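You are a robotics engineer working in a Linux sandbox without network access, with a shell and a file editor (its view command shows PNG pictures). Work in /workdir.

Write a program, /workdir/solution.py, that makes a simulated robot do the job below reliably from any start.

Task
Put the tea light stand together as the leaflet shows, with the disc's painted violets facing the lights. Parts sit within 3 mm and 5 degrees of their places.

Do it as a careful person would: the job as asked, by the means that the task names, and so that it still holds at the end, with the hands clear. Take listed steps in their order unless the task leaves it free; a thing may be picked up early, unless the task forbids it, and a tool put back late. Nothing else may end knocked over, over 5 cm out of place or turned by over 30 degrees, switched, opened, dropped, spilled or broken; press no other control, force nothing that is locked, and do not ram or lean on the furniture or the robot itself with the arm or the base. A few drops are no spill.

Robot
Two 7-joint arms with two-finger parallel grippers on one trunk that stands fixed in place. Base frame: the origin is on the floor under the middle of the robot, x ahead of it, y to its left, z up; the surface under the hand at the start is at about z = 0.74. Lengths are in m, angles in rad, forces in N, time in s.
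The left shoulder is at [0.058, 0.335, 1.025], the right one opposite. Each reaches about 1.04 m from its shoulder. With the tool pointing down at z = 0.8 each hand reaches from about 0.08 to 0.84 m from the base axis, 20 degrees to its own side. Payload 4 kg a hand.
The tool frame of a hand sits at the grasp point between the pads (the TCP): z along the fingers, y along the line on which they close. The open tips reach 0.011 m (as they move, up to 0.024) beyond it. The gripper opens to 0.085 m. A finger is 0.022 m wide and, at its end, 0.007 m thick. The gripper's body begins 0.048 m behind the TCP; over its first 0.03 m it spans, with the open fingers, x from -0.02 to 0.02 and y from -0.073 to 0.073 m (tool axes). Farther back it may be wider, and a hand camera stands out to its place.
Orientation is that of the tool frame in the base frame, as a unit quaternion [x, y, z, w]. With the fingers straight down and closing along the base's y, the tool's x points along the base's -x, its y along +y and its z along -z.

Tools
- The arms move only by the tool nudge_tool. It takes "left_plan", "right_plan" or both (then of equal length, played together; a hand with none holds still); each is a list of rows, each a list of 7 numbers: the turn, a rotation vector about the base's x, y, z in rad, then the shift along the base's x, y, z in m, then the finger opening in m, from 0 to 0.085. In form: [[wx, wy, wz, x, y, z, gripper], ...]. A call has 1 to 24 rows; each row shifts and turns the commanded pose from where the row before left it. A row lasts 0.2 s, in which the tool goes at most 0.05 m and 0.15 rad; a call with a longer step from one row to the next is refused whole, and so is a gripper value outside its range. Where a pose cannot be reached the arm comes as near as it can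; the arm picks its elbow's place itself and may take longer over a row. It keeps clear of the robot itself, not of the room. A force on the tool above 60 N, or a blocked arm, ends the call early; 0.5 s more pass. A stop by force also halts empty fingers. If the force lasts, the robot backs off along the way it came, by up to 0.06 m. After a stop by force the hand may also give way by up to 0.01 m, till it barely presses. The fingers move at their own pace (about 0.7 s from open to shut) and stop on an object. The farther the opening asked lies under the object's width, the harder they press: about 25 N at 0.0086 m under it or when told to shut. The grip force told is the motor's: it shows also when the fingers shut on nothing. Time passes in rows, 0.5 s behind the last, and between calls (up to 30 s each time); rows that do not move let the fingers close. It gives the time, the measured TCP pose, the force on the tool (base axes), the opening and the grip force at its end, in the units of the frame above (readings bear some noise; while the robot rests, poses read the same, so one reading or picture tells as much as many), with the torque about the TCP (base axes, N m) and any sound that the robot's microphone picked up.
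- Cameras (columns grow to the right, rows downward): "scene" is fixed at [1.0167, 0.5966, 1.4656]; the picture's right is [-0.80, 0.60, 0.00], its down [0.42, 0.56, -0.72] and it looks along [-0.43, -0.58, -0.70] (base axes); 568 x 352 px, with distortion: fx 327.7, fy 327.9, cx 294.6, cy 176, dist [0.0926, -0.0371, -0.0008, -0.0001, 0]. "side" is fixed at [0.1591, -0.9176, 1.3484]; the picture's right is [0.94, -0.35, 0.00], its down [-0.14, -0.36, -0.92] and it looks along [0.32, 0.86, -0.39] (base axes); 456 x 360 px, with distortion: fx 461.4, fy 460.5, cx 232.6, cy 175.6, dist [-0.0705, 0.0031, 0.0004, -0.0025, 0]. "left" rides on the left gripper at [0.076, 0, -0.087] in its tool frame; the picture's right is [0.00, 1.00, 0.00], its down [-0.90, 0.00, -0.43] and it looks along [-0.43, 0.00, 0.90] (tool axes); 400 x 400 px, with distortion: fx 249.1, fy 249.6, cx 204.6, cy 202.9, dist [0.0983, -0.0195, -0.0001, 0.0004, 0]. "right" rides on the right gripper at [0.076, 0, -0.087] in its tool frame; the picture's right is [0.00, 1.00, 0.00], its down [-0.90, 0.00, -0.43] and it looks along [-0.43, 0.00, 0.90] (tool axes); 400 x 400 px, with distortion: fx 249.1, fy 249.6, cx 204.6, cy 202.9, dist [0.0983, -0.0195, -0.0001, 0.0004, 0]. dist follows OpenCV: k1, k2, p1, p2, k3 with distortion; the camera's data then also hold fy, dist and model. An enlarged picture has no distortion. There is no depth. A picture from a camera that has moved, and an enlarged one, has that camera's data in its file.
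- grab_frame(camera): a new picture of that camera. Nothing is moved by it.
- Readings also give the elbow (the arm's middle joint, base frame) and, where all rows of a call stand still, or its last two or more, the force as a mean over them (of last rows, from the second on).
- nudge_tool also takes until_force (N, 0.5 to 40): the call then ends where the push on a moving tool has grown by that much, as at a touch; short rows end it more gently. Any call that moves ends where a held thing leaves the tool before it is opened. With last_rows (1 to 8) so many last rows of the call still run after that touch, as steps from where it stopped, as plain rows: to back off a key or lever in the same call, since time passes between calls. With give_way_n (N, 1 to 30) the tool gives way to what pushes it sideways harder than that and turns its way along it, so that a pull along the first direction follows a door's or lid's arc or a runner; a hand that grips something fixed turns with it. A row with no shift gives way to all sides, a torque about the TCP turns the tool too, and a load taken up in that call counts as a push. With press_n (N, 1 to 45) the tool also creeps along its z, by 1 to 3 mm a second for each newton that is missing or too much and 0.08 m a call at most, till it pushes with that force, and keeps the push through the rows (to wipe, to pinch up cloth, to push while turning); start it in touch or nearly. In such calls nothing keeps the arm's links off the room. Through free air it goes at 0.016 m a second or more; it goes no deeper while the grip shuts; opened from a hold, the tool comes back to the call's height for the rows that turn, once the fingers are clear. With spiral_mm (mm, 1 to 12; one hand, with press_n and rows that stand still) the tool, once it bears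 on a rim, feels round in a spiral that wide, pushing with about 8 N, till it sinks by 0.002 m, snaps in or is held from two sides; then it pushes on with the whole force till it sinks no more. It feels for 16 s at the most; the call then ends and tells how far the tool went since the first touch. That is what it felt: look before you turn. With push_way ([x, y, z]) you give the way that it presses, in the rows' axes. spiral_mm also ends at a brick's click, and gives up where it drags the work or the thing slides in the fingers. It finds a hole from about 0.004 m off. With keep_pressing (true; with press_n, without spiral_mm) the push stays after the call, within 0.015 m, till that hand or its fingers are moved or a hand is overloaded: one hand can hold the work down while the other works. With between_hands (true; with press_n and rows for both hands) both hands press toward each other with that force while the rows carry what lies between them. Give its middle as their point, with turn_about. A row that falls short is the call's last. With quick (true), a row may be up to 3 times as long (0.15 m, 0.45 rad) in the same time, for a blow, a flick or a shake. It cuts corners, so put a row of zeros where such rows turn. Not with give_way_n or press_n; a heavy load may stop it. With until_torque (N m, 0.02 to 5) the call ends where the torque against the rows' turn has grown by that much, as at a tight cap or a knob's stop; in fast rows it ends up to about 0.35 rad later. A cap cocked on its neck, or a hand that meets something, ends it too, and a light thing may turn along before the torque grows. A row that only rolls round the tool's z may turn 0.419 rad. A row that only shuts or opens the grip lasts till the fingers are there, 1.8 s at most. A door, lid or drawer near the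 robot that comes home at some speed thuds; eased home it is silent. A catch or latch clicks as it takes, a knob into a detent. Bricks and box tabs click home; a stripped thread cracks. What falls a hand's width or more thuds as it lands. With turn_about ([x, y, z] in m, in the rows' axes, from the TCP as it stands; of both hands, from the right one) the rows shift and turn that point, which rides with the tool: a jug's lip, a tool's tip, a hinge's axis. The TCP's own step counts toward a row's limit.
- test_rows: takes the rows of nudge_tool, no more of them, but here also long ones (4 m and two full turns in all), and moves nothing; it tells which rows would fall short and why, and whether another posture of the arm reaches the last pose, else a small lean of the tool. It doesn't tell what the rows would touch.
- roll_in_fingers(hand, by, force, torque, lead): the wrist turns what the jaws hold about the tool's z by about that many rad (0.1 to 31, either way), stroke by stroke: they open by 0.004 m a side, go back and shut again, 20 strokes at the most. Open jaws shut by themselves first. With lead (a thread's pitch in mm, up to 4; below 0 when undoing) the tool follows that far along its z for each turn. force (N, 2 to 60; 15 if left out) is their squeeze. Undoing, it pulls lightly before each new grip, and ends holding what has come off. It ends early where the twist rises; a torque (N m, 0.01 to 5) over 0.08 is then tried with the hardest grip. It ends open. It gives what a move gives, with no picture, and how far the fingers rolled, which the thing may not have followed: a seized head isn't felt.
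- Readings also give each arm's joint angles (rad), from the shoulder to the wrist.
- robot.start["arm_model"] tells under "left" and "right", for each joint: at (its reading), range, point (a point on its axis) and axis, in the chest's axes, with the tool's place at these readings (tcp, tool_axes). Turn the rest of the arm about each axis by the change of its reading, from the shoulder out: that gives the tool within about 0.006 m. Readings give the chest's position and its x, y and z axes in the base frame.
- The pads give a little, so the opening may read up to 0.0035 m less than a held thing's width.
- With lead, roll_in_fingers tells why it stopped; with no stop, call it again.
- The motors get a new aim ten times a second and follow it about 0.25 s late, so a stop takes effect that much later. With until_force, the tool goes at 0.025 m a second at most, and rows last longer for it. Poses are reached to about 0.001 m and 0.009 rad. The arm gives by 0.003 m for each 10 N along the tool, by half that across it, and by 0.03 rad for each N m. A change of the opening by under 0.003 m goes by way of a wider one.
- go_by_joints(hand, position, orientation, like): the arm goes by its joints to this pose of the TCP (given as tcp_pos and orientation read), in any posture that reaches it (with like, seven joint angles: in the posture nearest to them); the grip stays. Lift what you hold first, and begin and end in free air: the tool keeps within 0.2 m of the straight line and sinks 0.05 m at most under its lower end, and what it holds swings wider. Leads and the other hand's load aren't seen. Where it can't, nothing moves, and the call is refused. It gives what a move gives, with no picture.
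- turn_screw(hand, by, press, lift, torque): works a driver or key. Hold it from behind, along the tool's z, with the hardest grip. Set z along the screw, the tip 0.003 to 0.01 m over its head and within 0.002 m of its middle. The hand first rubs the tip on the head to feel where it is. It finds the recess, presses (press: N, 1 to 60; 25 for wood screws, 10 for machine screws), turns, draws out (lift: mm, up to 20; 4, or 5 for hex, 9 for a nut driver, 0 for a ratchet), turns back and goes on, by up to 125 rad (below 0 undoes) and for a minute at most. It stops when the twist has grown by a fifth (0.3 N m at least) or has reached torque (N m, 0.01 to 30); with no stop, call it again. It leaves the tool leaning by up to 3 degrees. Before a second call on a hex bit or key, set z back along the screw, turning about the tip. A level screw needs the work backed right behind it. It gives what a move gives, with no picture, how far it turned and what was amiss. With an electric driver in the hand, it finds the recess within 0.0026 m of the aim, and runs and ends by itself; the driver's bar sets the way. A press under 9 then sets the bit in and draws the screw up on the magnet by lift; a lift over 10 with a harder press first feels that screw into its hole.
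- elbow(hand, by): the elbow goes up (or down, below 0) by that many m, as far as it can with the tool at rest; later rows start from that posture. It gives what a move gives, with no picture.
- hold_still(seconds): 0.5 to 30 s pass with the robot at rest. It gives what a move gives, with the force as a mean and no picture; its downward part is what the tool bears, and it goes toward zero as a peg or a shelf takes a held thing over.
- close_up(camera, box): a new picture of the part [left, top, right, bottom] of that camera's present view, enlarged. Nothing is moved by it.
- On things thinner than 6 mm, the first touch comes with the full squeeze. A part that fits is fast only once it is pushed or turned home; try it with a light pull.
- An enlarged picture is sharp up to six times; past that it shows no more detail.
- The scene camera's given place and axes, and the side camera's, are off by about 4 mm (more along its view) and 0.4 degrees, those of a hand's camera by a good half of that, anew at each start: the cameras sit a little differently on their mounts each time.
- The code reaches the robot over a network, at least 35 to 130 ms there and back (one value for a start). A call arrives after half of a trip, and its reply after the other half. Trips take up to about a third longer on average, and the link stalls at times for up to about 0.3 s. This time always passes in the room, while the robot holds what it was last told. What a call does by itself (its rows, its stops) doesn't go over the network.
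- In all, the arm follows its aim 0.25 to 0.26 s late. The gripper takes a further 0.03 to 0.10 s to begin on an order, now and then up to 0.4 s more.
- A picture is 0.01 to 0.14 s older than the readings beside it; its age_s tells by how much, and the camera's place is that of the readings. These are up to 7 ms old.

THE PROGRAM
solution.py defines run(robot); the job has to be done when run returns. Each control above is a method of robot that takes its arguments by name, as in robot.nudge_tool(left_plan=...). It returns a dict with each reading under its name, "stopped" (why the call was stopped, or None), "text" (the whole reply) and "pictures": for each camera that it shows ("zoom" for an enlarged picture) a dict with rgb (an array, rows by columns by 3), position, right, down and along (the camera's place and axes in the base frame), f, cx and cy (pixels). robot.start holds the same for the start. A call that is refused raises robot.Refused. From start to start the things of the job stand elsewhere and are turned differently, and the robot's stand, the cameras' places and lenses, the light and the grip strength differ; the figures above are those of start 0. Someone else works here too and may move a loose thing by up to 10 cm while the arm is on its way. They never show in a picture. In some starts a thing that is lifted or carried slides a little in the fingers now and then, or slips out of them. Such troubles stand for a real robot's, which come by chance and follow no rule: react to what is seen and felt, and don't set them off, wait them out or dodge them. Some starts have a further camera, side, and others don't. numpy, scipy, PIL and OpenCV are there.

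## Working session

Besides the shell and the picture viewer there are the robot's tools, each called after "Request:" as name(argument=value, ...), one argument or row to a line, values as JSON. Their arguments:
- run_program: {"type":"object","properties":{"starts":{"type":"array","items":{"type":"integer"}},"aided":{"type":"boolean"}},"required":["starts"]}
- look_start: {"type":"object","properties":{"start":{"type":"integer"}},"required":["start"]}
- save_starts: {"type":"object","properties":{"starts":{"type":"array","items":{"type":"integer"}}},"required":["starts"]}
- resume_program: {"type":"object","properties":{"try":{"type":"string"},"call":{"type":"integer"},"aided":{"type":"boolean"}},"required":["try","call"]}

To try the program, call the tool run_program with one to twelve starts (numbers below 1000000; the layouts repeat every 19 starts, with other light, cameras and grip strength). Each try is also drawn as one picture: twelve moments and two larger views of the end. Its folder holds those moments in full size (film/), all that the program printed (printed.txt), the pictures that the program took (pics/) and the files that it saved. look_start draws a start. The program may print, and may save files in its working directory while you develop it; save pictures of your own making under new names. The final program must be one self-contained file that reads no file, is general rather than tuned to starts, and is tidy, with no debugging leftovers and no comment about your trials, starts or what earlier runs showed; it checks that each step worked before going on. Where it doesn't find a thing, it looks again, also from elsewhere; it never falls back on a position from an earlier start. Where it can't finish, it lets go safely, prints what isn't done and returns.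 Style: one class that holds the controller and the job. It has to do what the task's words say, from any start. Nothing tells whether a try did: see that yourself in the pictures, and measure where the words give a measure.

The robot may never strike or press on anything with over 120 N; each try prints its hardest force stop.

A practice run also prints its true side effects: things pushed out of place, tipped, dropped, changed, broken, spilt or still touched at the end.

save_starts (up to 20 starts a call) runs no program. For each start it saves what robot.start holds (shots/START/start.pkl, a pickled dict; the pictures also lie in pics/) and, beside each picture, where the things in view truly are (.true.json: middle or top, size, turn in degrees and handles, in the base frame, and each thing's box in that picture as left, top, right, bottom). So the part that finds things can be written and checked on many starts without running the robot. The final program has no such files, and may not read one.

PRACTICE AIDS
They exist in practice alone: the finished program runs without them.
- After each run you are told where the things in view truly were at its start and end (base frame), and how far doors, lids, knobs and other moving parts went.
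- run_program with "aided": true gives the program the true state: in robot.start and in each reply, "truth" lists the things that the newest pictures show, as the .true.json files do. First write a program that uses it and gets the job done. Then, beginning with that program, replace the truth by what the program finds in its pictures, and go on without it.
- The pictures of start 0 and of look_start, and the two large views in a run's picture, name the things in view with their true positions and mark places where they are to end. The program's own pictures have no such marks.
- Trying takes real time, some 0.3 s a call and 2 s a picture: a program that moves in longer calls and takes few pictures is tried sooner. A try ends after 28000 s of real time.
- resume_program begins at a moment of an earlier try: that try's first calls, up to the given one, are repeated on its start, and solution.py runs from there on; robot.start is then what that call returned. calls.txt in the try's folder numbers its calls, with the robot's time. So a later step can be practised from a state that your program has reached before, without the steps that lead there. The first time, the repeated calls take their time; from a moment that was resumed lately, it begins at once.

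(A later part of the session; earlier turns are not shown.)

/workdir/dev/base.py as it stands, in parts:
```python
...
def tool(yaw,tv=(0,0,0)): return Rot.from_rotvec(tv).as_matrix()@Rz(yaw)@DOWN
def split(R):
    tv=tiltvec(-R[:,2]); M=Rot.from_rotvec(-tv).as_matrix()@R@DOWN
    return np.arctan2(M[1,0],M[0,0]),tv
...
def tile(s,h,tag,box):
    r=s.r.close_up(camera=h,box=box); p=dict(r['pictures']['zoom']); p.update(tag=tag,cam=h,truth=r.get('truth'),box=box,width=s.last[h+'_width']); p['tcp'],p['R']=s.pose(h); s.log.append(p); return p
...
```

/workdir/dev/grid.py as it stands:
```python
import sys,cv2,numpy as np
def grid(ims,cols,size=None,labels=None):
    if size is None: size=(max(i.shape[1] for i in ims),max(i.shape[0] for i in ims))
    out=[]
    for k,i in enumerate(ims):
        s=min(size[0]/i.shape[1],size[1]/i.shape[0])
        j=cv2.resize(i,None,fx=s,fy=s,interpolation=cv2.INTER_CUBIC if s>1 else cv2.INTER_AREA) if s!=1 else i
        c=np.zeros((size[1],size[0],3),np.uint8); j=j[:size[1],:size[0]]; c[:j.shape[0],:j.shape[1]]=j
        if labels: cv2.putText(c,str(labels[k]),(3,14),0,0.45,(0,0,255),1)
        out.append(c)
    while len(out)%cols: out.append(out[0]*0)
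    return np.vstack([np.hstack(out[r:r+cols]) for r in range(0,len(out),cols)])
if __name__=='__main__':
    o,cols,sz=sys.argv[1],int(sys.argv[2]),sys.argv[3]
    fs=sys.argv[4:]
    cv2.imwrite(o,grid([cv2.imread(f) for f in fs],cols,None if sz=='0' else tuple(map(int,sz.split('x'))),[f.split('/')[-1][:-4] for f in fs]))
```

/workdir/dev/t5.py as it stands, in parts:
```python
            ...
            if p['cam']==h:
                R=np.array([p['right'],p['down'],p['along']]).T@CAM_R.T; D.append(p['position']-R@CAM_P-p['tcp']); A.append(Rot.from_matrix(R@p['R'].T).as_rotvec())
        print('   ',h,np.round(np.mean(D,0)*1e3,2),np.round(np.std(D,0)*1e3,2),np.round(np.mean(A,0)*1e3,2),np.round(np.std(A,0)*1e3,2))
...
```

View /workdir/dev/a.png

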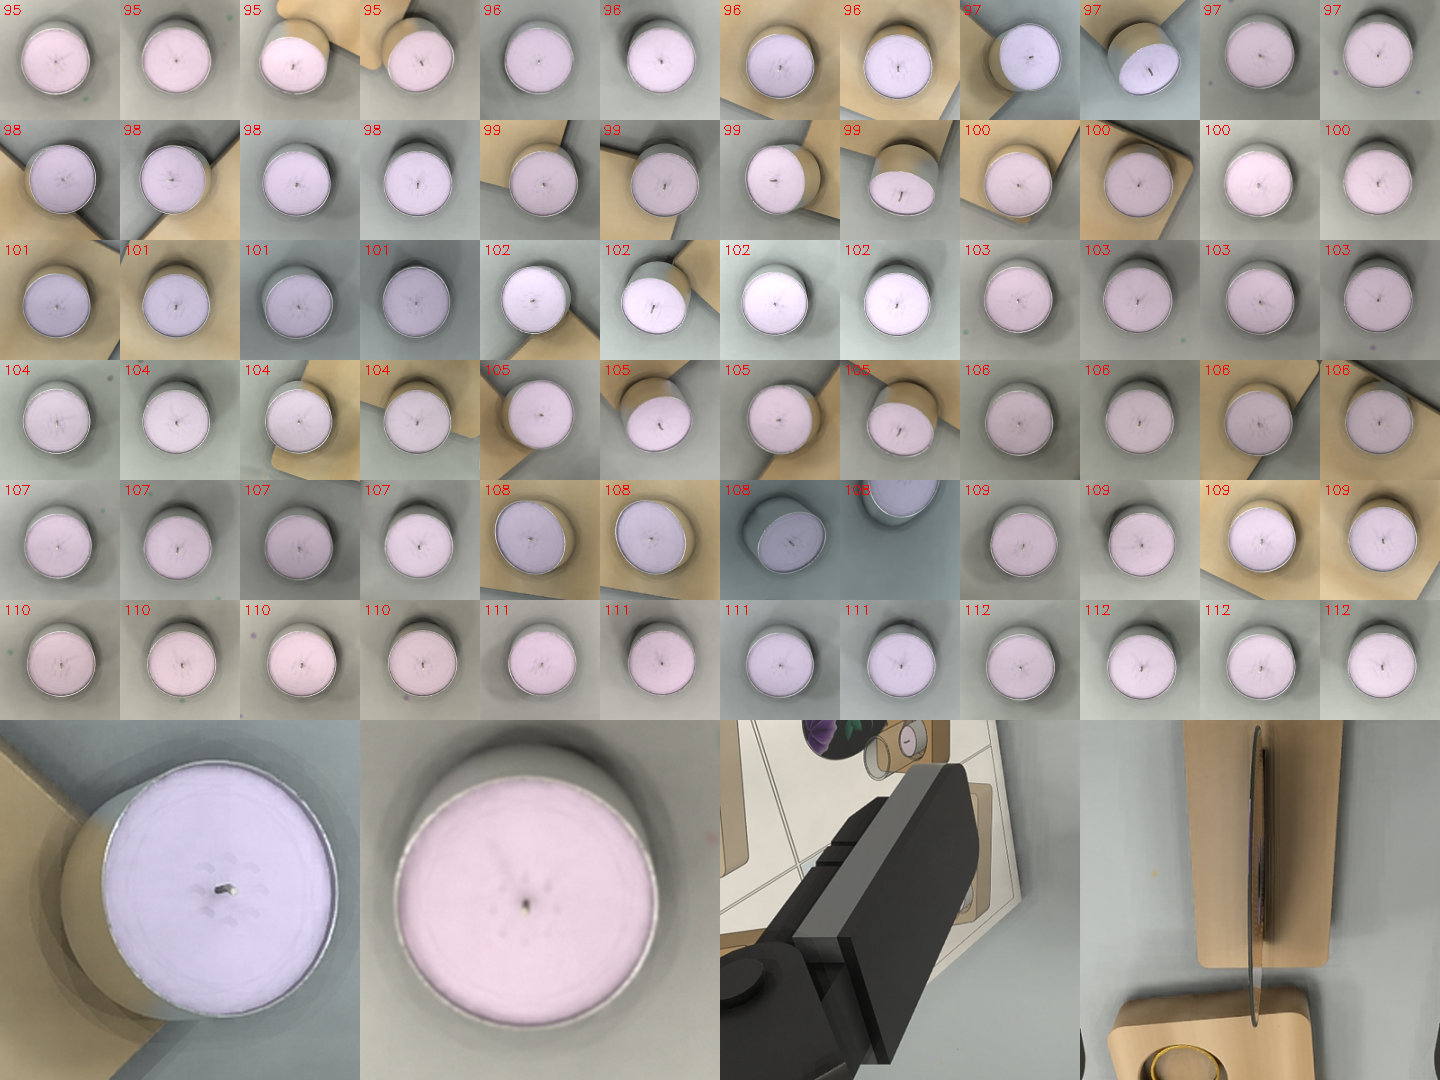

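```bash
cd /workdir; mkdir -p src; cat > src/a_core.py <<'E'
"""Assembles the tea light stand: disc into the slot, lights into the rings, chimneys over them.

Everything is measured with the hand cameras, by fitting the parts' outlines to enlarged pictures.
Poses are 4x4 matrices in the base frame; lengths are in m, angles in rad.
"""
from types import SimpleNamespace

import cv2
import numpy as np
from scipy.ndimage import gaussian_filter1d
from scipy.spatial.transform import Rotation

# The robot
SIDE = {"left": 1, "right": -1}
SHOULDER = {hand: np.array([0.058, 0.335 * side, 1.025]) for hand, side in SIDE.items()}
WRIST_TO_TCP = 0.31
OPEN = 0.085
CAMERA_PLACE = (0.0757, 0.0, -0.0872)
CAMERA_PITCH = 0.4437

X, Y, Z = np.eye(3)


# ---------------------------------------------------------------- geometry

def rotation(vector):
    return cv2.Rodrigues(np.asarray(vector, float))[0]


def rotation_vector(matrix):
    return Rotation.from_matrix(matrix[:3, :3]).as_rotvec()


def frame(place=(0, 0, 0), turn=(0, 0, 0)):
    pose = np.eye(4)
    pose[:3, :3] = rotation(turn)
    pose[:3, 3] = place
    return pose


def apply(pose, points):
    return np.asarray(points) @ pose[:3, :3].T + pose[:3, 3]


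def shifted(pose, by):
    return frame(by) @ pose


def norm(vectors):
    return np.linalg.norm(vectors, axis=-1)


def wrap(angle):
    return (angle + np.pi) % (2 * np.pi) - np.pi


def azimuth(vector):
    return np.arctan2(vector[1], vector[0])


def tilt_onto(axis):
    """The shortest turn that takes the vertical onto an axis."""
    across = np.cross(Z, axis)
    return across / max(norm(across), 1e-9) * np.arctan2(norm(across), axis[2])


def unit_circle(count):
    angles = np.linspace(0, 2 * np.pi, count, endpoint=False)
    return np.column_stack([np.cos(angles), np.sin(angles), np.zeros(count)])


inverse = np.linalg.inv
DOWN = frame(turn=np.pi * Y)
CAMERA = frame(CAMERA_PLACE, -CAMERA_PITCH * Y) @ frame(turn=np.pi / 2 * Z)


def tool_pose(place, yaw, tilt=(0, 0, 0)):
    return frame(place, tilt) @ frame(turn=yaw * Z) @ DOWN


def yaw_and_tilt(tool):
    tilt = tilt_onto(-tool[:3, 2])
    return azimuth(rotation(-tilt) @ -tool[:3, 0]), tilt


# ---------------------------------------------------------------- pictures

def camera_pose(picture):
    pose = frame(picture["position"])
    axes = np.column_stack([picture["right"], picture["down"], picture["along"]])
    pose[:3, :3] = Rotation.from_matrix(axes).as_matrix()
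    return pose


def make_view(picture, mount=np.eye(4), cast=(1, 1, 1)):
    """An enlarged picture with its true camera pose, split into channels that ignore exposure."""
    rgb = picture["rgb"].astype(np.float32) / np.float32(cast)
    red, green, blue = cv2.split(rgb)
    total = red + green + blue + 30
    glare = np.clip((picture["rgb"].max(axis=2).astype(np.float32) - 235) / 20, 0, 1)
    view = SimpleNamespace(
        pose=camera_pose(picture) @ mount, f=picture["f"],
        middle=np.array([picture["cx"], picture["cy"]]), size=np.array(red.shape[::-1]),
        grey=np.log(total + 60), wood=4 * (red - blue) / total,
        lilac=(0.7 * red + 1.3 * blue - 2 * green) / total, leaf=(green - red) / total)
    view.wax = 6 * np.clip(view.lilac, 0, 0.09) + 0.3 * view.grey + 0.1 * glare
    return view


def project(view, points):
    """Pixels of points, and the picture's scale there in pixels per metre."""
    local = (points - view.pose[:3, 3]) @ view.pose[:3, :3]
    scale = view.f / np.maximum(local[..., 2], 1e-3)
    return local[..., :2] * scale[..., None] + view.middle, scale


def in_picture(view, pixels):
    return ((pixels >= 0) & (pixels <= view.size - 1)).all(axis=-1)


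def sample(image, pixels):
    flat = pixels.reshape(-1, 2).astype(np.float32)
    padded = np.pad(flat, ((0, -len(flat) % 256), (0, 0))).reshape(-1, 256, 2)
    values = cv2.remap(image, padded, None, cv2.INTER_LINEAR, borderMode=cv2.BORDER_REPLICATE)
    return values.ravel()[:len(flat)].reshape(pixels.shape[:-1])


# ---------------------------------------------------------------- fitting outlines

PROFILES = {"rise": (1, 1), "fall": (1, -1), "groove": (2, 1), "ridge": (2, -1)}


def line(start, end, outward, channel, profile, width=0.0003, count=16):
    """A straight feature; the profile tells what the channel does across it, going outward."""
    along = np.subtract(end, start)
    return SimpleNamespace(points=np.linspace(start, end, count), along=np.tile(along / norm(along), (count, 1)),
                           outward=np.tile(outward, (count, 1)), channel=channel, profile=profile, width=width)


def circle(middle, radius, channel, profile, width=0.0003, count=48, turn=(0, 0, 0)):
    """A round feature, level unless turned."""
    axes = rotation(turn)
    outward = unit_circle(count) @ axes.T
    return SimpleNamespace(points=middle + radius * outward, along=np.cross(axes[:, 2], outward),
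                           outward=outward, channel=channel, profile=profile, width=width)


def find_feature(view, pose, feature, reach):
    """Searches across a feature for where the picture shows it, up to `reach` from where it should be."""
    pixels, scale = project(view, apply(pose, feature.points))
    along = project(view, apply(pose, feature.points + 1e-4 * feature.along))[0] - pixels
    outward = project(view, apply(pose, feature.points + 1e-4 * feature.outward))[0] - pixels
    across = along[:, ::-1] * [1, -1] / np.maximum(norm(along), 1e-9)[:, None]
    across *= np.where((across * outward).sum(axis=1) < 0, -1, 1)[:, None]
    width = max(feature.width, 0.8 / scale.mean(), reach / 10)
    step = min(width / 3, 1e-4 + reach / 50)
    offsets = step * np.arange(-int((reach + 3 * width) / step), int((reach + 3 * width) / step) + 1)
    probes = pixels[:, None] + (across * scale[:, None])[:, None] * offsets[:, None]
    order, sign = PROFILES[feature.profile]
    response = gaussian_filter1d(sample(getattr(view, feature.channel), probes), width / step, order=order, truncate=5)
    response *= sign * (width / step) ** order
    near = np.flatnonzero(np.abs(offsets) <= reach)
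    best, rows = near[response[:, near].argmax(axis=1)], np.arange(len(pixels))
    before, peak, after = (response[rows, best + k] for k in (-1, 0, 1))
    offset = offsets[best] + step * np.clip((after - before) / np.maximum(4 * peak - 2 * before - 2 * after, 1e-9), -1, 1)
    spots = pixels + across * (scale * offset)[:, None]
    return SimpleNamespace(
        seen=in_picture(view, pixels), spots=spots, across=across / scale[:, None],
        found=in_picture(view, spots) & (peak > 0.025) & (peak >= before) & (peak >= after))


def fit(views, features, pose_of, slack, reaches, visible=None):
    """Fits the parameters of pose_of(parameters, view), each of which is zero give or take its slack.

    Gives the parameters, and for each view the share of the visible outline that bears them out.
    """
    slack = np.asarray(slack, float)
    parameters = np.zeros(len(slack))
    for reach in reaches:
        sightings = []
        for view in views:
            pose = pose_of(parameters, view)
            hits = [find_feature(view, pose, feature, reach) for feature in features]
            points = np.vstack([feature.points for feature in features])
            seen, found, spots, across = (np.concatenate([getattr(hit, key) for hit in hits])
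                                          for key in ("seen", "found", "spots", "across"))
            if visible:
                seen &= visible(view, pose, points)
            use = seen & found
            sightings.append((view, points[use], spots[use], across[use], seen.sum()))

        def misses(trial):
            return [((project(view, apply(pose_of(trial, view), points))[0] - spots) * across).sum(axis=1)
                    for view, points, spots, across, _ in sightings]

        noise = max(0.0002, reach / 6)
        for _ in range(4):
            miss = np.concatenate(misses(parameters))
            slopes = np.column_stack([(np.concatenate(misses(parameters + 1e-5 * unit)) - miss) / 1e-5
                                      for unit in np.eye(len(slack))])
            weighted = slopes.T / (noise ** 2 + miss ** 2) / 4
            parameters = parameters - np.linalg.solve(weighted @ slopes + np.diag(slack ** -2),
                                                      weighted @ miss + parameters / slack ** 2)
    support = [(np.abs(miss) < 0.5 * reaches[-1]).sum() / max(sighting[-1], 12)
               for miss, sighting in zip(misses(parameters), sightings)]
    return parameters, np.array(support)


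def fit_pose(views, features, guess, slack, reaches, visible=None):
    """Refines a pose; the slack is that of its shifts along and turns about its own axes."""
    def pose_of(parameters, view=None):
        return guess @ frame(parameters[:3], parameters[3:])

    parameters, support = fit(views, features, pose_of, slack, reaches, visible)
    return pose_of(parameters), support
E
cat > dev/lib.py <<'E'
import sys,glob,pickle,os
sys.path.insert(0,'/workdir/dev')
from grid import grid
for f in sorted(glob.glob('/workdir/src/[ab]_*.py')): exec(compile(open(f).read(),f,'exec'))
np.set_printoptions(precision=2,suppress=True,linewidth=170)
STARTS=[*range(95,114),77777,45,1000,2]
def load(s,run='00[678]'): return pickle.load(open(sorted(glob.glob(f'/workdir/runs/{run}_start{s}/log.pkl'))[-1],'rb'))
def things(L):
    T={}
    for p in L:
        for t in p['truth'] or []: T[(t['name'],round(t['centre'][0]*40),round(t['centre'][1]*40))]=t
    return list(T.values())
def stand_truth(L):
    t=[t for t in things(L) if t['name']=='tea light stand'][0]
    return frame([*t['centre'][:2],.77],np.radians(t['yaw'])*Z)
def draw(p,v,pose,features,col=(0,0,255),im=None,k=2):
    if im is None: im=cv2.resize(p['rgb'][:,:,::-1],None,fx=k,fy=k,interpolation=cv2.INTER_CUBIC)
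    for f in features:
        for u in project(v,apply(pose,f.points))[0]: cv2.circle(im,tuple(np.clip(np.round(((u+.5)*k-.5)*16),-1e6,1e6).astype(int).tolist()),20,col,-1,cv2.LINE_AA,4)
    return im
E
cat > dev/t6.py <<'E'
from lib import *
from scipy.optimize import least_squares
F=[]
for s in(-1,1):
    F+=[circle([s*.056,-.02,-.007],.0206,'grey','ridge',.0008),circle([s*.056,-.02,-.001],.0269,'grey','rise')]
F+=[line([-.04,.04,-.0006],[.04,.04,-.0006],Y,'grey','groove',.0012,40)]
def pads(g,w):
    hx,th,tip,ln,dy=g; F=[]
    for s in(-1,1):
        yi=s*(w/2+dy); yo=s*(w/2+dy+th)
        F+=[line([-hx,yi,tip-ln+.003],[-hx,yi,tip-.005],-X,'grey','rise',.0002),line([-.006,yi,tip],[.006,yi,tip],Z,'grey','rise',.0002),
            line([hx,yo,tip-ln+.003],[hx,yo,tip-.016],s*Y,'grey','fall',.0002),line([hx,yi,tip-ln+.003],[hx,yi,tip-.005],-s*Y,'grey','fall',.0002),
            line([hx,yi+s*.001,tip-ln],[hx,yo-s*.001,tip-ln],-Z,'grey','fall',.0002,8),
            line([hx,yi+s*.001,tip-.0027],[hx,yo-s*.001,tip-.0027],Z,'grey','rise',.0002,8)]
    return F
if __name__=='__main__':
  M={};ims=[];obs=[]
  g=np.array([.011,.0075,.011,.0375,0])
  for s in STARTS:
    L=load(s); T=stand_truth(L); V=[make_view(p) for p in L if p['tag']=='stand' or (p['tag']=='survey' and p['cam']=='left')]
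    def pose_of(x,v): return v.pose@inverse(frame(x[4:7],x[7:]))@inverse(v.pose)@T@frame(x[:3],x[3]*Z)
    x,sup=fit(V,F,pose_of,[.01,.01,.002,.05]+[.003]*3+[.005]*3,[.005,.003,.002,.001,.001])
    M[s]=x[4:]; print(s,x*1e3,sup[-3:])
    for p in L:
        if p['tag']=='finger' and p['cam']=='left':
            v=make_view(p,frame(x[4:7],x[7:])); tool=camera_pose(p)@inverse(CAMERA)
            if s in(95,96) and len(ims)<4 and (len(ims)<2 or s==96): ims.append(draw(p,v,tool,pads(g,p['width'])))
  pickle.dump(M,open('/workdir/dev/mounts.pkl','wb'))
  cv2.imwrite('/workdir/dev/a.png',grid(ims,4,(420,420)))
E
cd dev; python3 t6.py
```

```text
95 [-0.94  0.04  0.47  7.63 -0.05  0.18  1.15  1.07  0.77 -1.49] [0.88 0.93 0.94]
96 [-0.73 -0.02  1.05 -8.39  0.16  1.92  1.33  1.31 -0.21  2.87] [0.88 0.97 0.98]
97 [-0.41 -1.64 -0.3  -3.85 -2.24  0.17 -2.84 -1.51 -0.55  1.78] [0.95 1.   1.  ]
98 [-1.08 -1.13 -0.34 -8.22 -0.88 -0.03 -0.6   0.53  1.57  1.09] [0.88 0.96 1.  ]
99 [-0.89  0.76 -0.94  2.55 -0.14  1.15 -1.56  1.45 -0.31  3.28] [0.93 0.97 0.94]
100 [-1.15  0.44 -1.67  0.77  0.95  1.52 -4.07 -0.79 -2.78 -0.62] [0.89 0.99 1.  ]
101 [ 0.92  0.94 -1.03  4.31 -1.26 -0.05 -3.65  3.66 -0.2   0.02] [0.87 0.95 1.  ]
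102 [ 1.22  0.57 -0.43 -1.47  1.15 -2.62 -2.48 -1.13 -0.69 -2.13] [0.88 0.9  0.99]
103 [ 1.07  1.08  0.39 -1.25 -0.72 -0.76 -1.84  5.76  1.87  1.68] [0.88 0.96 0.99]
104 [-0.86 -1.58 -0.26  7.67 -0.93  1.99  1.12 -2.27 -1.29 -2.02] [0.88 0.92 0.99]
105 [-1.11 -1.19 -0.42  7.88  2.18  2.82  0.92  1.74  1.6  -0.12] [0.88 0.96 0.97]
106 [-0.4  -1.    0.56 -6.89  1.91  0.43  0.   -0.7   0.01  3.16] [0.9  0.92 0.99]
107 [-0.96  0.55  0.2   6.73  1.09 -0.35  1.32 -1.36  0.75  0.09] [0.91 0.98 0.96]
108 [ 1.09  0.15  0.67  5.13  2.28  2.56 -3.04  3.8  -0.43 -0.22] [0.89 0.97 0.98]
109 [ 1.2  -0.19 -0.81 -0.01 -2.65  0.79 -3.52  4.77  5.07  3.34] [0.89 1.   0.98]
110 [-0.61 -0.29 -0.92  4.01  2.29 -0.03 -2.79  1.95 -0.18  1.74] [0.9  0.97 0.96]
111 [ 0.62 -0.65  0.24 -2.02 -0.31 -0.4  -1.19 -2.86 -3.52  4.65] [0.91 0.94 0.97]
112 [ 0.1  -0.54 -0.04 -4.45  0.05  0.4  -1.47  3.38  6.55 -1.01] [0.95 1.   0.94]
113 [ 1.82 -0.07  0.83 -6.1  -0.52 -0.04  0.47  1.75  2.7   5.42] [0.9  0.9  0.99]
77777 [-0.49  1.57 -0.9   6.58  0.38  0.69  1.43 -2.36  4.95  4.14] [0.88 0.97 0.97]
45 [-0.41 -0.28  0.49 -2.59 -0.87  3.12  1.44  1.26 -0.71  4.39] [0.82 0.94 0.98]
1000 [-0.8   0.05 -0.04  5.45  0.48 -1.01  3.38 -1.25 -1.6   2.45] [0.92 0.96 0.96]
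2 [-1.78 -0.5  -1.18 -4.29  0.49  1.45 -3.73  2.13 -3.93 -3.28] [0.92 1.   0.99]
```

View /workdir/dev/a.png

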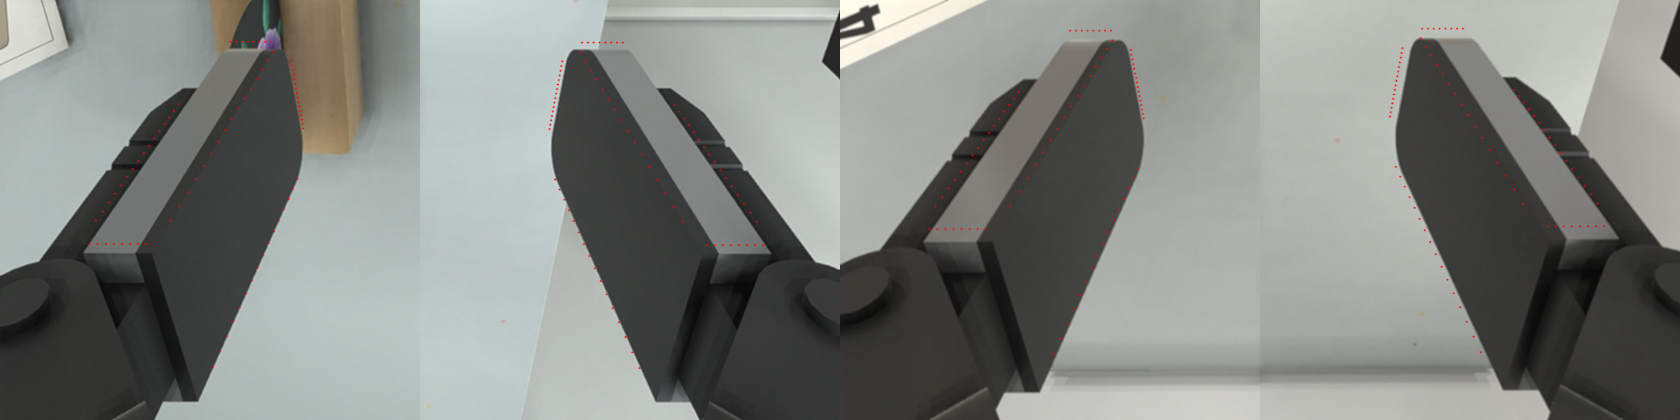

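```bash
cd /workdir/dev; cat > t7.py <<'E'
from lib import *
from t6 import F
M=pickle.load(open('mounts.pkl','rb'))
def pads(g,w=.085):
    yi,tip,yo,yr,root,tip2,xf=g; F=[]; hx=.011
    for s in(-1,1):
        F+=[line([xf,s*yi,-.025],[xf,s*yi,.004],-X,'grey','rise',.0002),line([-.006,s*yi,tip],[.006,s*yi,tip],Z,'grey','rise',.0002),
            line([hx,s*yo,-.025],[hx,s*yo,-.002],s*Y,'grey','fall',.0002),line([hx,s*yr,-.025],[hx,s*yr,.004],-s*Y,'grey','fall',.0002),
            line([hx,s*.0445,root],[hx,s*.048,root],-Z,'grey','fall',.0002),
            line([hx,s*.043,tip2],[hx,s*.047,tip2],Z,'grey','rise',.0002),
            line([xf,s*.043,root],[xf,s*.047,root],-Z,'grey','rise',.0002)]
    return F
g=np.array([.0426,.0102,.049,.0438,-.028,.0073,-.011])
D={s:load(s) for s in STARTS}
for it in range(4):
    A=[];b=[]
    for s in STARTS:
        for p in D[s]:
            if p['tag']=='finger' and p['cam']=='left':
                v=make_view(p,frame(M[s][:3],M[s][3:])); tool=camera_pose(p)@inverse(CAMERA)
                H=[find_feature(v,tool,f,.001) for f in pads(g)]
                def r(g): return np.concatenate([((project(v,apply(tool,f.points))[0]-h.spots)*h.across).sum(1)[h.found&h.seen] for f,h in zip(pads(g),H)])
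                r0=r(g); b.append(r0); A.append(np.column_stack([(r(g+1e-5*u)-r0)/1e-5 for u in np.eye(7)]))
    A=np.vstack(A);b=np.concatenate(b); W=1/(1+(b/2e-4)**2); g=g-np.linalg.solve(A.T*W@A,A.T*W@b); print(g*1e3,np.median(abs(b))*1e3)
E=[];S=[]
for s in STARTS:
    L=D[s]; out=[]
    P=[p for p in L if p['tag']=='finger' and p['cam']=='left']
    for PP in (P[:2],P[2:]):
        V=[make_view(p) for p in PP]
        x,sup=fit(V,pads(g),lambda x,v:v.pose@inverse(CAMERA@frame(x[:3],x[3:])),[.002]*3+[.003]*3,[.006,.004,.002,.001,.0005,.0005])
        d=lambda P:(apply(CAMERA@frame(x[:3],x[3:])@inverse(CAMERA@frame(M[s][:3],M[s][3:])),P)-P)*1e3
        E.append(np.r_[d(np.zeros(3)),d(Z*.15),(x[3:]-M[s][3:])*1e3])
    T=stand_truth(L); Q=[]
    for p in L:
        if p['tag']=='stand': Q.append(fit_pose([make_view(p,frame(x[:3],x[3:]))],F,T,[.01,.01,.01,1e-4,1e-4,.05],[.003,.002,.001,.001])[0][:3,3]-T[:3,3])
    print(s,E[-1],abs(E[-1]-E[-2])[:6].max().round(2),sup,np.mean(Q,0)*1e3,np.std(Q,0)*1e3)
print(np.mean(E,0),np.std(E,0))
E
python3 t7.py
```

```text
[ 42.6   10.31  49.11  43.98 -27.87   7.28 -10.93] 0.3114785749179027
[ 42.62  10.44  49.17  44.07 -27.75   7.26 -10.93] 0.29062886527778237
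[ 42.66  10.61  49.2   44.12 -27.6    7.24 -11.  ] 0.2877134809207455
[ 42.7   10.74  49.21  44.14 -27.48   7.23 -11.06] 0.28040812752830324
95 [-0.2  -0.09  0.28 -0.28 -0.16  0.28 -0.48 -0.67  0.44] 0.11 [0.7  0.79] [0.73 0.57 0.3 ] [0.09 0.29 0.15]
96 [-0.19 -0.48  0.75 -0.42 -0.39  0.75 -1.49  1.4  -1.55] 0.07 [0.69 0.69] [0.63 0.   0.4 ] [0.28 0.44 0.18]
97 [-0.01 -0.18 -0.83  0.56 -0.12 -0.83  3.8   0.52 -0.11] 0.23 [0.75 0.72] [-1.43 -0.77  0.42] [0.46 0.4  0.26]
98 [-0.21 -0.29 -0.68 -0.18 -0.48 -0.68  0.16 -0.96 -0.86] 0.06 [0.73 0.83] [-0.93  1.32  0.38] [0.42 0.35 0.03]
99 [ 0.02 -0.03 -1.49 -0.13 -0.04 -1.49 -1.01  0.92 -2.16] 0.01 [0.77 0.83] [-1.03  0.53  0.29] [0.14 0.24 0.3 ]
100 [ 0.13 -0.42 -1.72  0.51 -0.2  -1.72  2.55  2.22 -1.22] 0.23 [0.71 0.71] [-0.63  0.97 -0.09] [0.36 0.47 0.14]
101 [-0.16  0.19 -1.58 -0.61  0.04 -1.58 -3.05 -0.2  -2.  ] 0.16 [0.77 0.69] [-1.28 -0.32  0.49] [0.54 0.5  0.17]
102 [-0.01 -0.56 -0.65  0.48 -0.29 -0.65  3.31  0.93  2.31] 0.06 [0.74 0.78] [ 1.08 -0.89  0.19] [0.49 0.36 0.24]
103 [ 0.13  0.2  -0.3  -0.58 -0.11 -0.31 -4.7  -1.32 -2.05] 0.04 [0.69 0.7 ] [-1.43 -0.7   0.92] [0.44 0.49 0.38]
104 [-0.39  0.01 -0.51  0.08 -0.05 -0.52  3.18 -0.04 -0.76] 0.06 [0.71 0.7 ] [-1.7   0.4   0.29] [0.18 0.06 0.34]
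105 [-0.05 -0.   -0.67 -0.37 -0.15 -0.67 -2.09 -0.61 -1.08] 0.04 [0.7  0.77] [0.99 1.21 0.44] [0.32 0.26 0.31]
106 [-0.46 -0.46  0.24 -0.13 -0.31  0.24  2.14  1.51 -0.86] 0.19 [0.7  0.78] [-0.98  0.49  0.09] [0.32 0.14 0.12]
107 [-0.06  0.01  0.06  0.38 -0.16  0.06  2.96 -0.66 -1.25] 0.04 [0.78 0.76] [1.07 0.2  0.17] [0.35 0.4  0.3 ]
108 [ 0.16 -0.18  0.26 -0.35 -0.16  0.26 -3.41  0.91 -1.68] 0.01 [0.69 0.79] [-1.   -0.52  0.61] [0.18 0.36 0.11]
109 [ 0.09  0.05 -1.24 -0.47 -0.38 -1.25 -3.71 -3.33  0.39] 0.04 [0.62 0.83] [-0.19 -1.14  0.51] [0.44 0.57 0.1 ]
110 [ 0.12 -0.01 -1.08  0.13 -0.02 -1.08  0.04  0.83 -1.89] 0.14 [0.69 0.71] [ 0.19 -0.69 -0.01] [0.07 0.06 0.27]
111 [-0.56 -0.26 -0.41 -0.27 -0.19 -0.41  1.96  2.87 -4.87] 0.39 [0.67 0.71] [ 0.75 -0.43  0.42] [0.21 0.28 0.12]
112 [ 0.24  0.43 -0.68 -0.04 -0.25 -0.68 -1.84 -5.57  1.08] 0.13 [0.71 0.84] [-0.24 -0.54  0.57] [0.3  0.24 0.26]
113 [-0.53  0.52  0.38 -0.65  0.11  0.37 -0.73 -1.21 -3.82] 0.04 [0.7  0.84] [ 0.1  -1.76  0.44] [0.53 0.43 0.28]
77777 [-0.27 -0.35 -1.33  0.31 -0.83 -1.33  3.85 -2.9  -1.35] 0.19 [0.69 0.72] [ 0.51 -1.49  0.26] [0.59 0.79 0.33]
45 [ 0.03 -0.6   0.33 -0.16 -0.43  0.33 -1.25  1.91 -1.52] 0.04 [0.7 0.8] [-0.39  0.36  0.41] [0.37 0.26 0.18]
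1000 [-0.52 -0.67 -0.33 -0.14 -0.34 -0.33  2.52  2.66 -0.49] 0.05 [0.7  0.82] [0.6  0.45 0.4 ] [0.14 0.32 0.25]
2 [ 0.36 -0.58 -1.64  0.37 -0.12 -1.64  0.07  2.96  0.85] 0.2 [0.72 0.71] [-1.48  0.99  0.36] [0.29 0.19 0.3 ]
[-0.1  -0.17 -0.55 -0.1  -0.23 -0.56  0.04  0.12 -1.19] [0.25 0.32 0.72 0.36 0.2  0.72 2.57 2.03 1.46]
```

```bash
cd /workdir/dev; cat > t7.py <<'E'
from lib import *
from t6 import F
M=pickle.load(open('mounts.pkl','rb'))
LINES=[([-.011,.0426,-.025],[-.011,.0426,.004],-Y,'rise'),([-.006,.0426,.0102],[.006,.0426,.0102],-Y,'rise'),([.011,.049,-.025],[.011,.049,-.002],Y,'fall'),
 ([.011,.044,-.025],[.011,.044,.004],-Y,'fall'),([.011,.0448,-.028],[.011,.0482,-.028],-Z,'fall'),([.011,.043,.007],[.011,.047,.007],Z,'rise'),([-.011,.043,-.028],[-.011,.047,-.028],-Z,'rise')]
def pads(g):
    return [line((np.array(a)+n*g[2*i])*[1,s,1],(np.array(b)+n*g[2*i+(i<4)])*[1,s,1],n*[1,s,1],'grey',k,.0002) for s in(-1,1) for i,(a,b,n,k) in enumerate(LINES)]
g=np.zeros(14)
D={s:load(s) for s in STARTS}
def fcal(V,g,m0=np.zeros(6),slack=[.002]*3+[.003]*3):
    x,sup=fit(V,pads(g),lambda x,v:v.pose@inverse(CAMERA@frame(x[:3]+m0[:3],x[3:]+m0[3:])),slack,[.006,.004,.002,.001,.0005,.0005][0 if not m0.any() else 2:]); return x+m0,sup
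for it in range(4):
    A=[];b=[];sh=[]
    for s in STARTS:
        P=[p for p in D[s] if p['tag']=='finger' and p['cam']=='left']
        m,_=fcal([make_view(p) for p in P],g,M[s],[.002]*3+[.0005]*3); sh.append(CAMERA[:3,:3]@(m-M[s])[:3])
        D[s][0]['m']=m
    sh=CAMERA[:3,:3].T@np.mean(sh,0)
    for s in STARTS:
        P=[p for p in D[s] if p['tag']=='finger' and p['cam']=='left']; m=D[s][0]['m']
        for p in P:
                v=make_view(p,frame(m[:3]-sh,m[3:])); tool=camera_pose(p)@inverse(CAMERA)
                H=[find_feature(v,tool,f,.001) for f in pads(g)]
                def r(g): return np.concatenate([((project(v,apply(tool,f.points))[0]-h.spots)*h.across).sum(1)[h.found&h.seen] for f,h in zip(pads(g),H)])
                r0=r(g); b.append(r0); A.append(np.column_stack([(r(g+1e-5*u)-r0)/1e-5 for u in np.eye(14)]))
    A=np.vstack(A);b=np.concatenate(b); W=1/(1+(b/3e-4)**2); g=g-np.linalg.solve(A.T*W@A+1e-6*np.eye(14),A.T*W@b); print(g*1e3,np.median(abs(b))*1e3,sh*1e3)
E=[];S=[]
for s in STARTS:
    L=D[s]
    P=[p for p in L if p['tag']=='finger' and p['cam']=='left']
    for PP in (P[:2],P[2:]):
        x,sup=fcal([make_view(p) for p in PP],g)
        d=lambda P:(apply(CAMERA@frame(x[:3],x[3:])@inverse(CAMERA@frame(M[s][:3],M[s][3:])),P)-P)*1e3
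        E.append(np.r_[d(np.zeros(3)),d(Z*.15),(x[3:]-M[s][3:])*1e3,x*1e3])
    T=stand_truth(L); Q=[]
    for p in L:
        if p['tag']=='stand': Q.append(fit_pose([make_view(p,frame(x[:3],x[3:]))],F,T,[.01,.01,.01,1e-4,1e-4,.05],[.003,.002,.001,.001])[0][:3,3]-T[:3,3])
    S.append(np.r_[abs(E[-1]-E[-2])[:6].max(),sup,np.mean(Q,0)*1e3,np.std(Q,0)*1e3])
print(np.mean(E,0),np.std(E,0),np.mean(S,0),np.std(S,0),sep='\n')
for f in pads(g)[7:]: print(f.points[[0,-1]].ravel()*1e3)
E
python3 t7.py
```

```text
[-0.07 -0.09  0.09  0.08  0.22  0.24 -0.16 -0.19 -1.02  0.    0.03  0.   -0.13  0.  ] 0.20524684901392884 [-0.13  0.68 -0.63]
[-0.09 -0.12  0.12  0.12  0.26  0.29 -0.2  -0.22 -1.19  0.    0.08  0.   -0.33  0.  ] 0.12336903352673631 [-0.14  0.1  -0.07]
[-0.09 -0.12  0.13  0.13  0.26  0.3  -0.2  -0.23 -1.19  0.    0.08  0.   -0.88  0.  ] 0.11236264105731196 [-0.13  0.01 -0.01]
[-0.09 -0.12  0.14  0.13  0.26  0.3  -0.21 -0.23 -1.19  0.    0.07  0.   -1.21  0.  ] 0.1139322870313954 [-0.13  0.03 -0.09]
[-0.02 -0.14 -0.06 -0.21 -0.2  -0.06 -1.29 -0.24 -0.36 -0.    0.5  -0.89 -0.41  0.17  0.91]
[0.25 0.32 0.75 0.16 0.16 0.75 1.73 1.89 1.3  1.27 1.25 2.62 0.9  1.03 2.13]
[ 0.06  0.94  0.97 -0.27 -0.07 -0.09  0.24  0.28  0.22]
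[0.05 0.04 0.01 0.91 0.84 0.16 0.12 0.11 0.09]
[-11.    42.69 -25.   -11.    42.72   4.  ]
[-6.   42.46 10.2   6.   42.47 10.2 ]
[ 11.    49.26 -25.    11.    49.3   -2.  ]
[ 11.    44.21 -25.    11.    44.23   4.  ]
[ 11.    44.8  -26.81  11.    48.2  -26.81]
[11.   43.    7.07 11.   47.    7.07]
[-11.    43.   -26.79 -11.    47.   -26.79]
```

```bash
cd /workdir/dev; sed -i 's/middle=np.array(\[picture\["cx"\], picture\["cy"\]\]),/middle=np.array([picture["cx"], picture["cy"]]) - 0.5,/' ../src/a_core.py; python3 t6.py | awk '{print $NF}' | tr '\n' ' '; python3 t7.py | tail -11; python3 - <<'E'
from lib import *
for p in load(95)[:5]: print(p['box'],p['f'],p['cx'],p['cy'])
E
```

```text
0.94] 0.98] 0.99] ] 0.94] ] ] 0.99] 0.99] 0.99] 0.98] 0.99] 0.96] 0.97] 0.98] 0.96] 0.97] 0.94] 0.99] 0.97] 0.98] 0.96] 0.99] [-0.02 -0.06 -0.02 -0.22 -0.02 -0.02 -1.34  0.48 -0.43 -0.04  0.41 -0.79  0.32 -0.05  0.93]
[0.26 0.32 0.77 0.17 0.16 0.77 1.87 1.99 1.5  1.27 1.26 2.62 0.89 0.98 2.11]
[ 0.07  0.84  0.86 -0.28 -0.09 -0.1   0.21  0.27  0.22]
[0.06 0.04 0.03 0.91 0.84 0.17 0.14 0.12 0.09]
[-11.    42.71 -25.   -11.    42.74   4.  ]
[-6.   42.41 10.2   6.   42.42 10.2 ]
[ 11.    49.29 -25.    11.    49.34  -2.  ]
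[ 11.    44.23 -25.    11.    44.26   4.  ]
[ 11.    44.8  -26.66  11.    48.2  -26.66]
[11.   43.    7.25 11.   47.    7.25]
[-11.    43.   -27.27 -11.    47.   -27.27]
[0, 20, 220, 240] 470.6 367.2 330.1
[180, 20, 400, 240] 470.6 47.4 330.1
[0, 0, 400, 400] 261.8 204.3 202.6
[20, 230, 150, 360] 794.9 566.0 -82.7
[255, 230, 385, 360] 795.4 -153.6 -82.9
```

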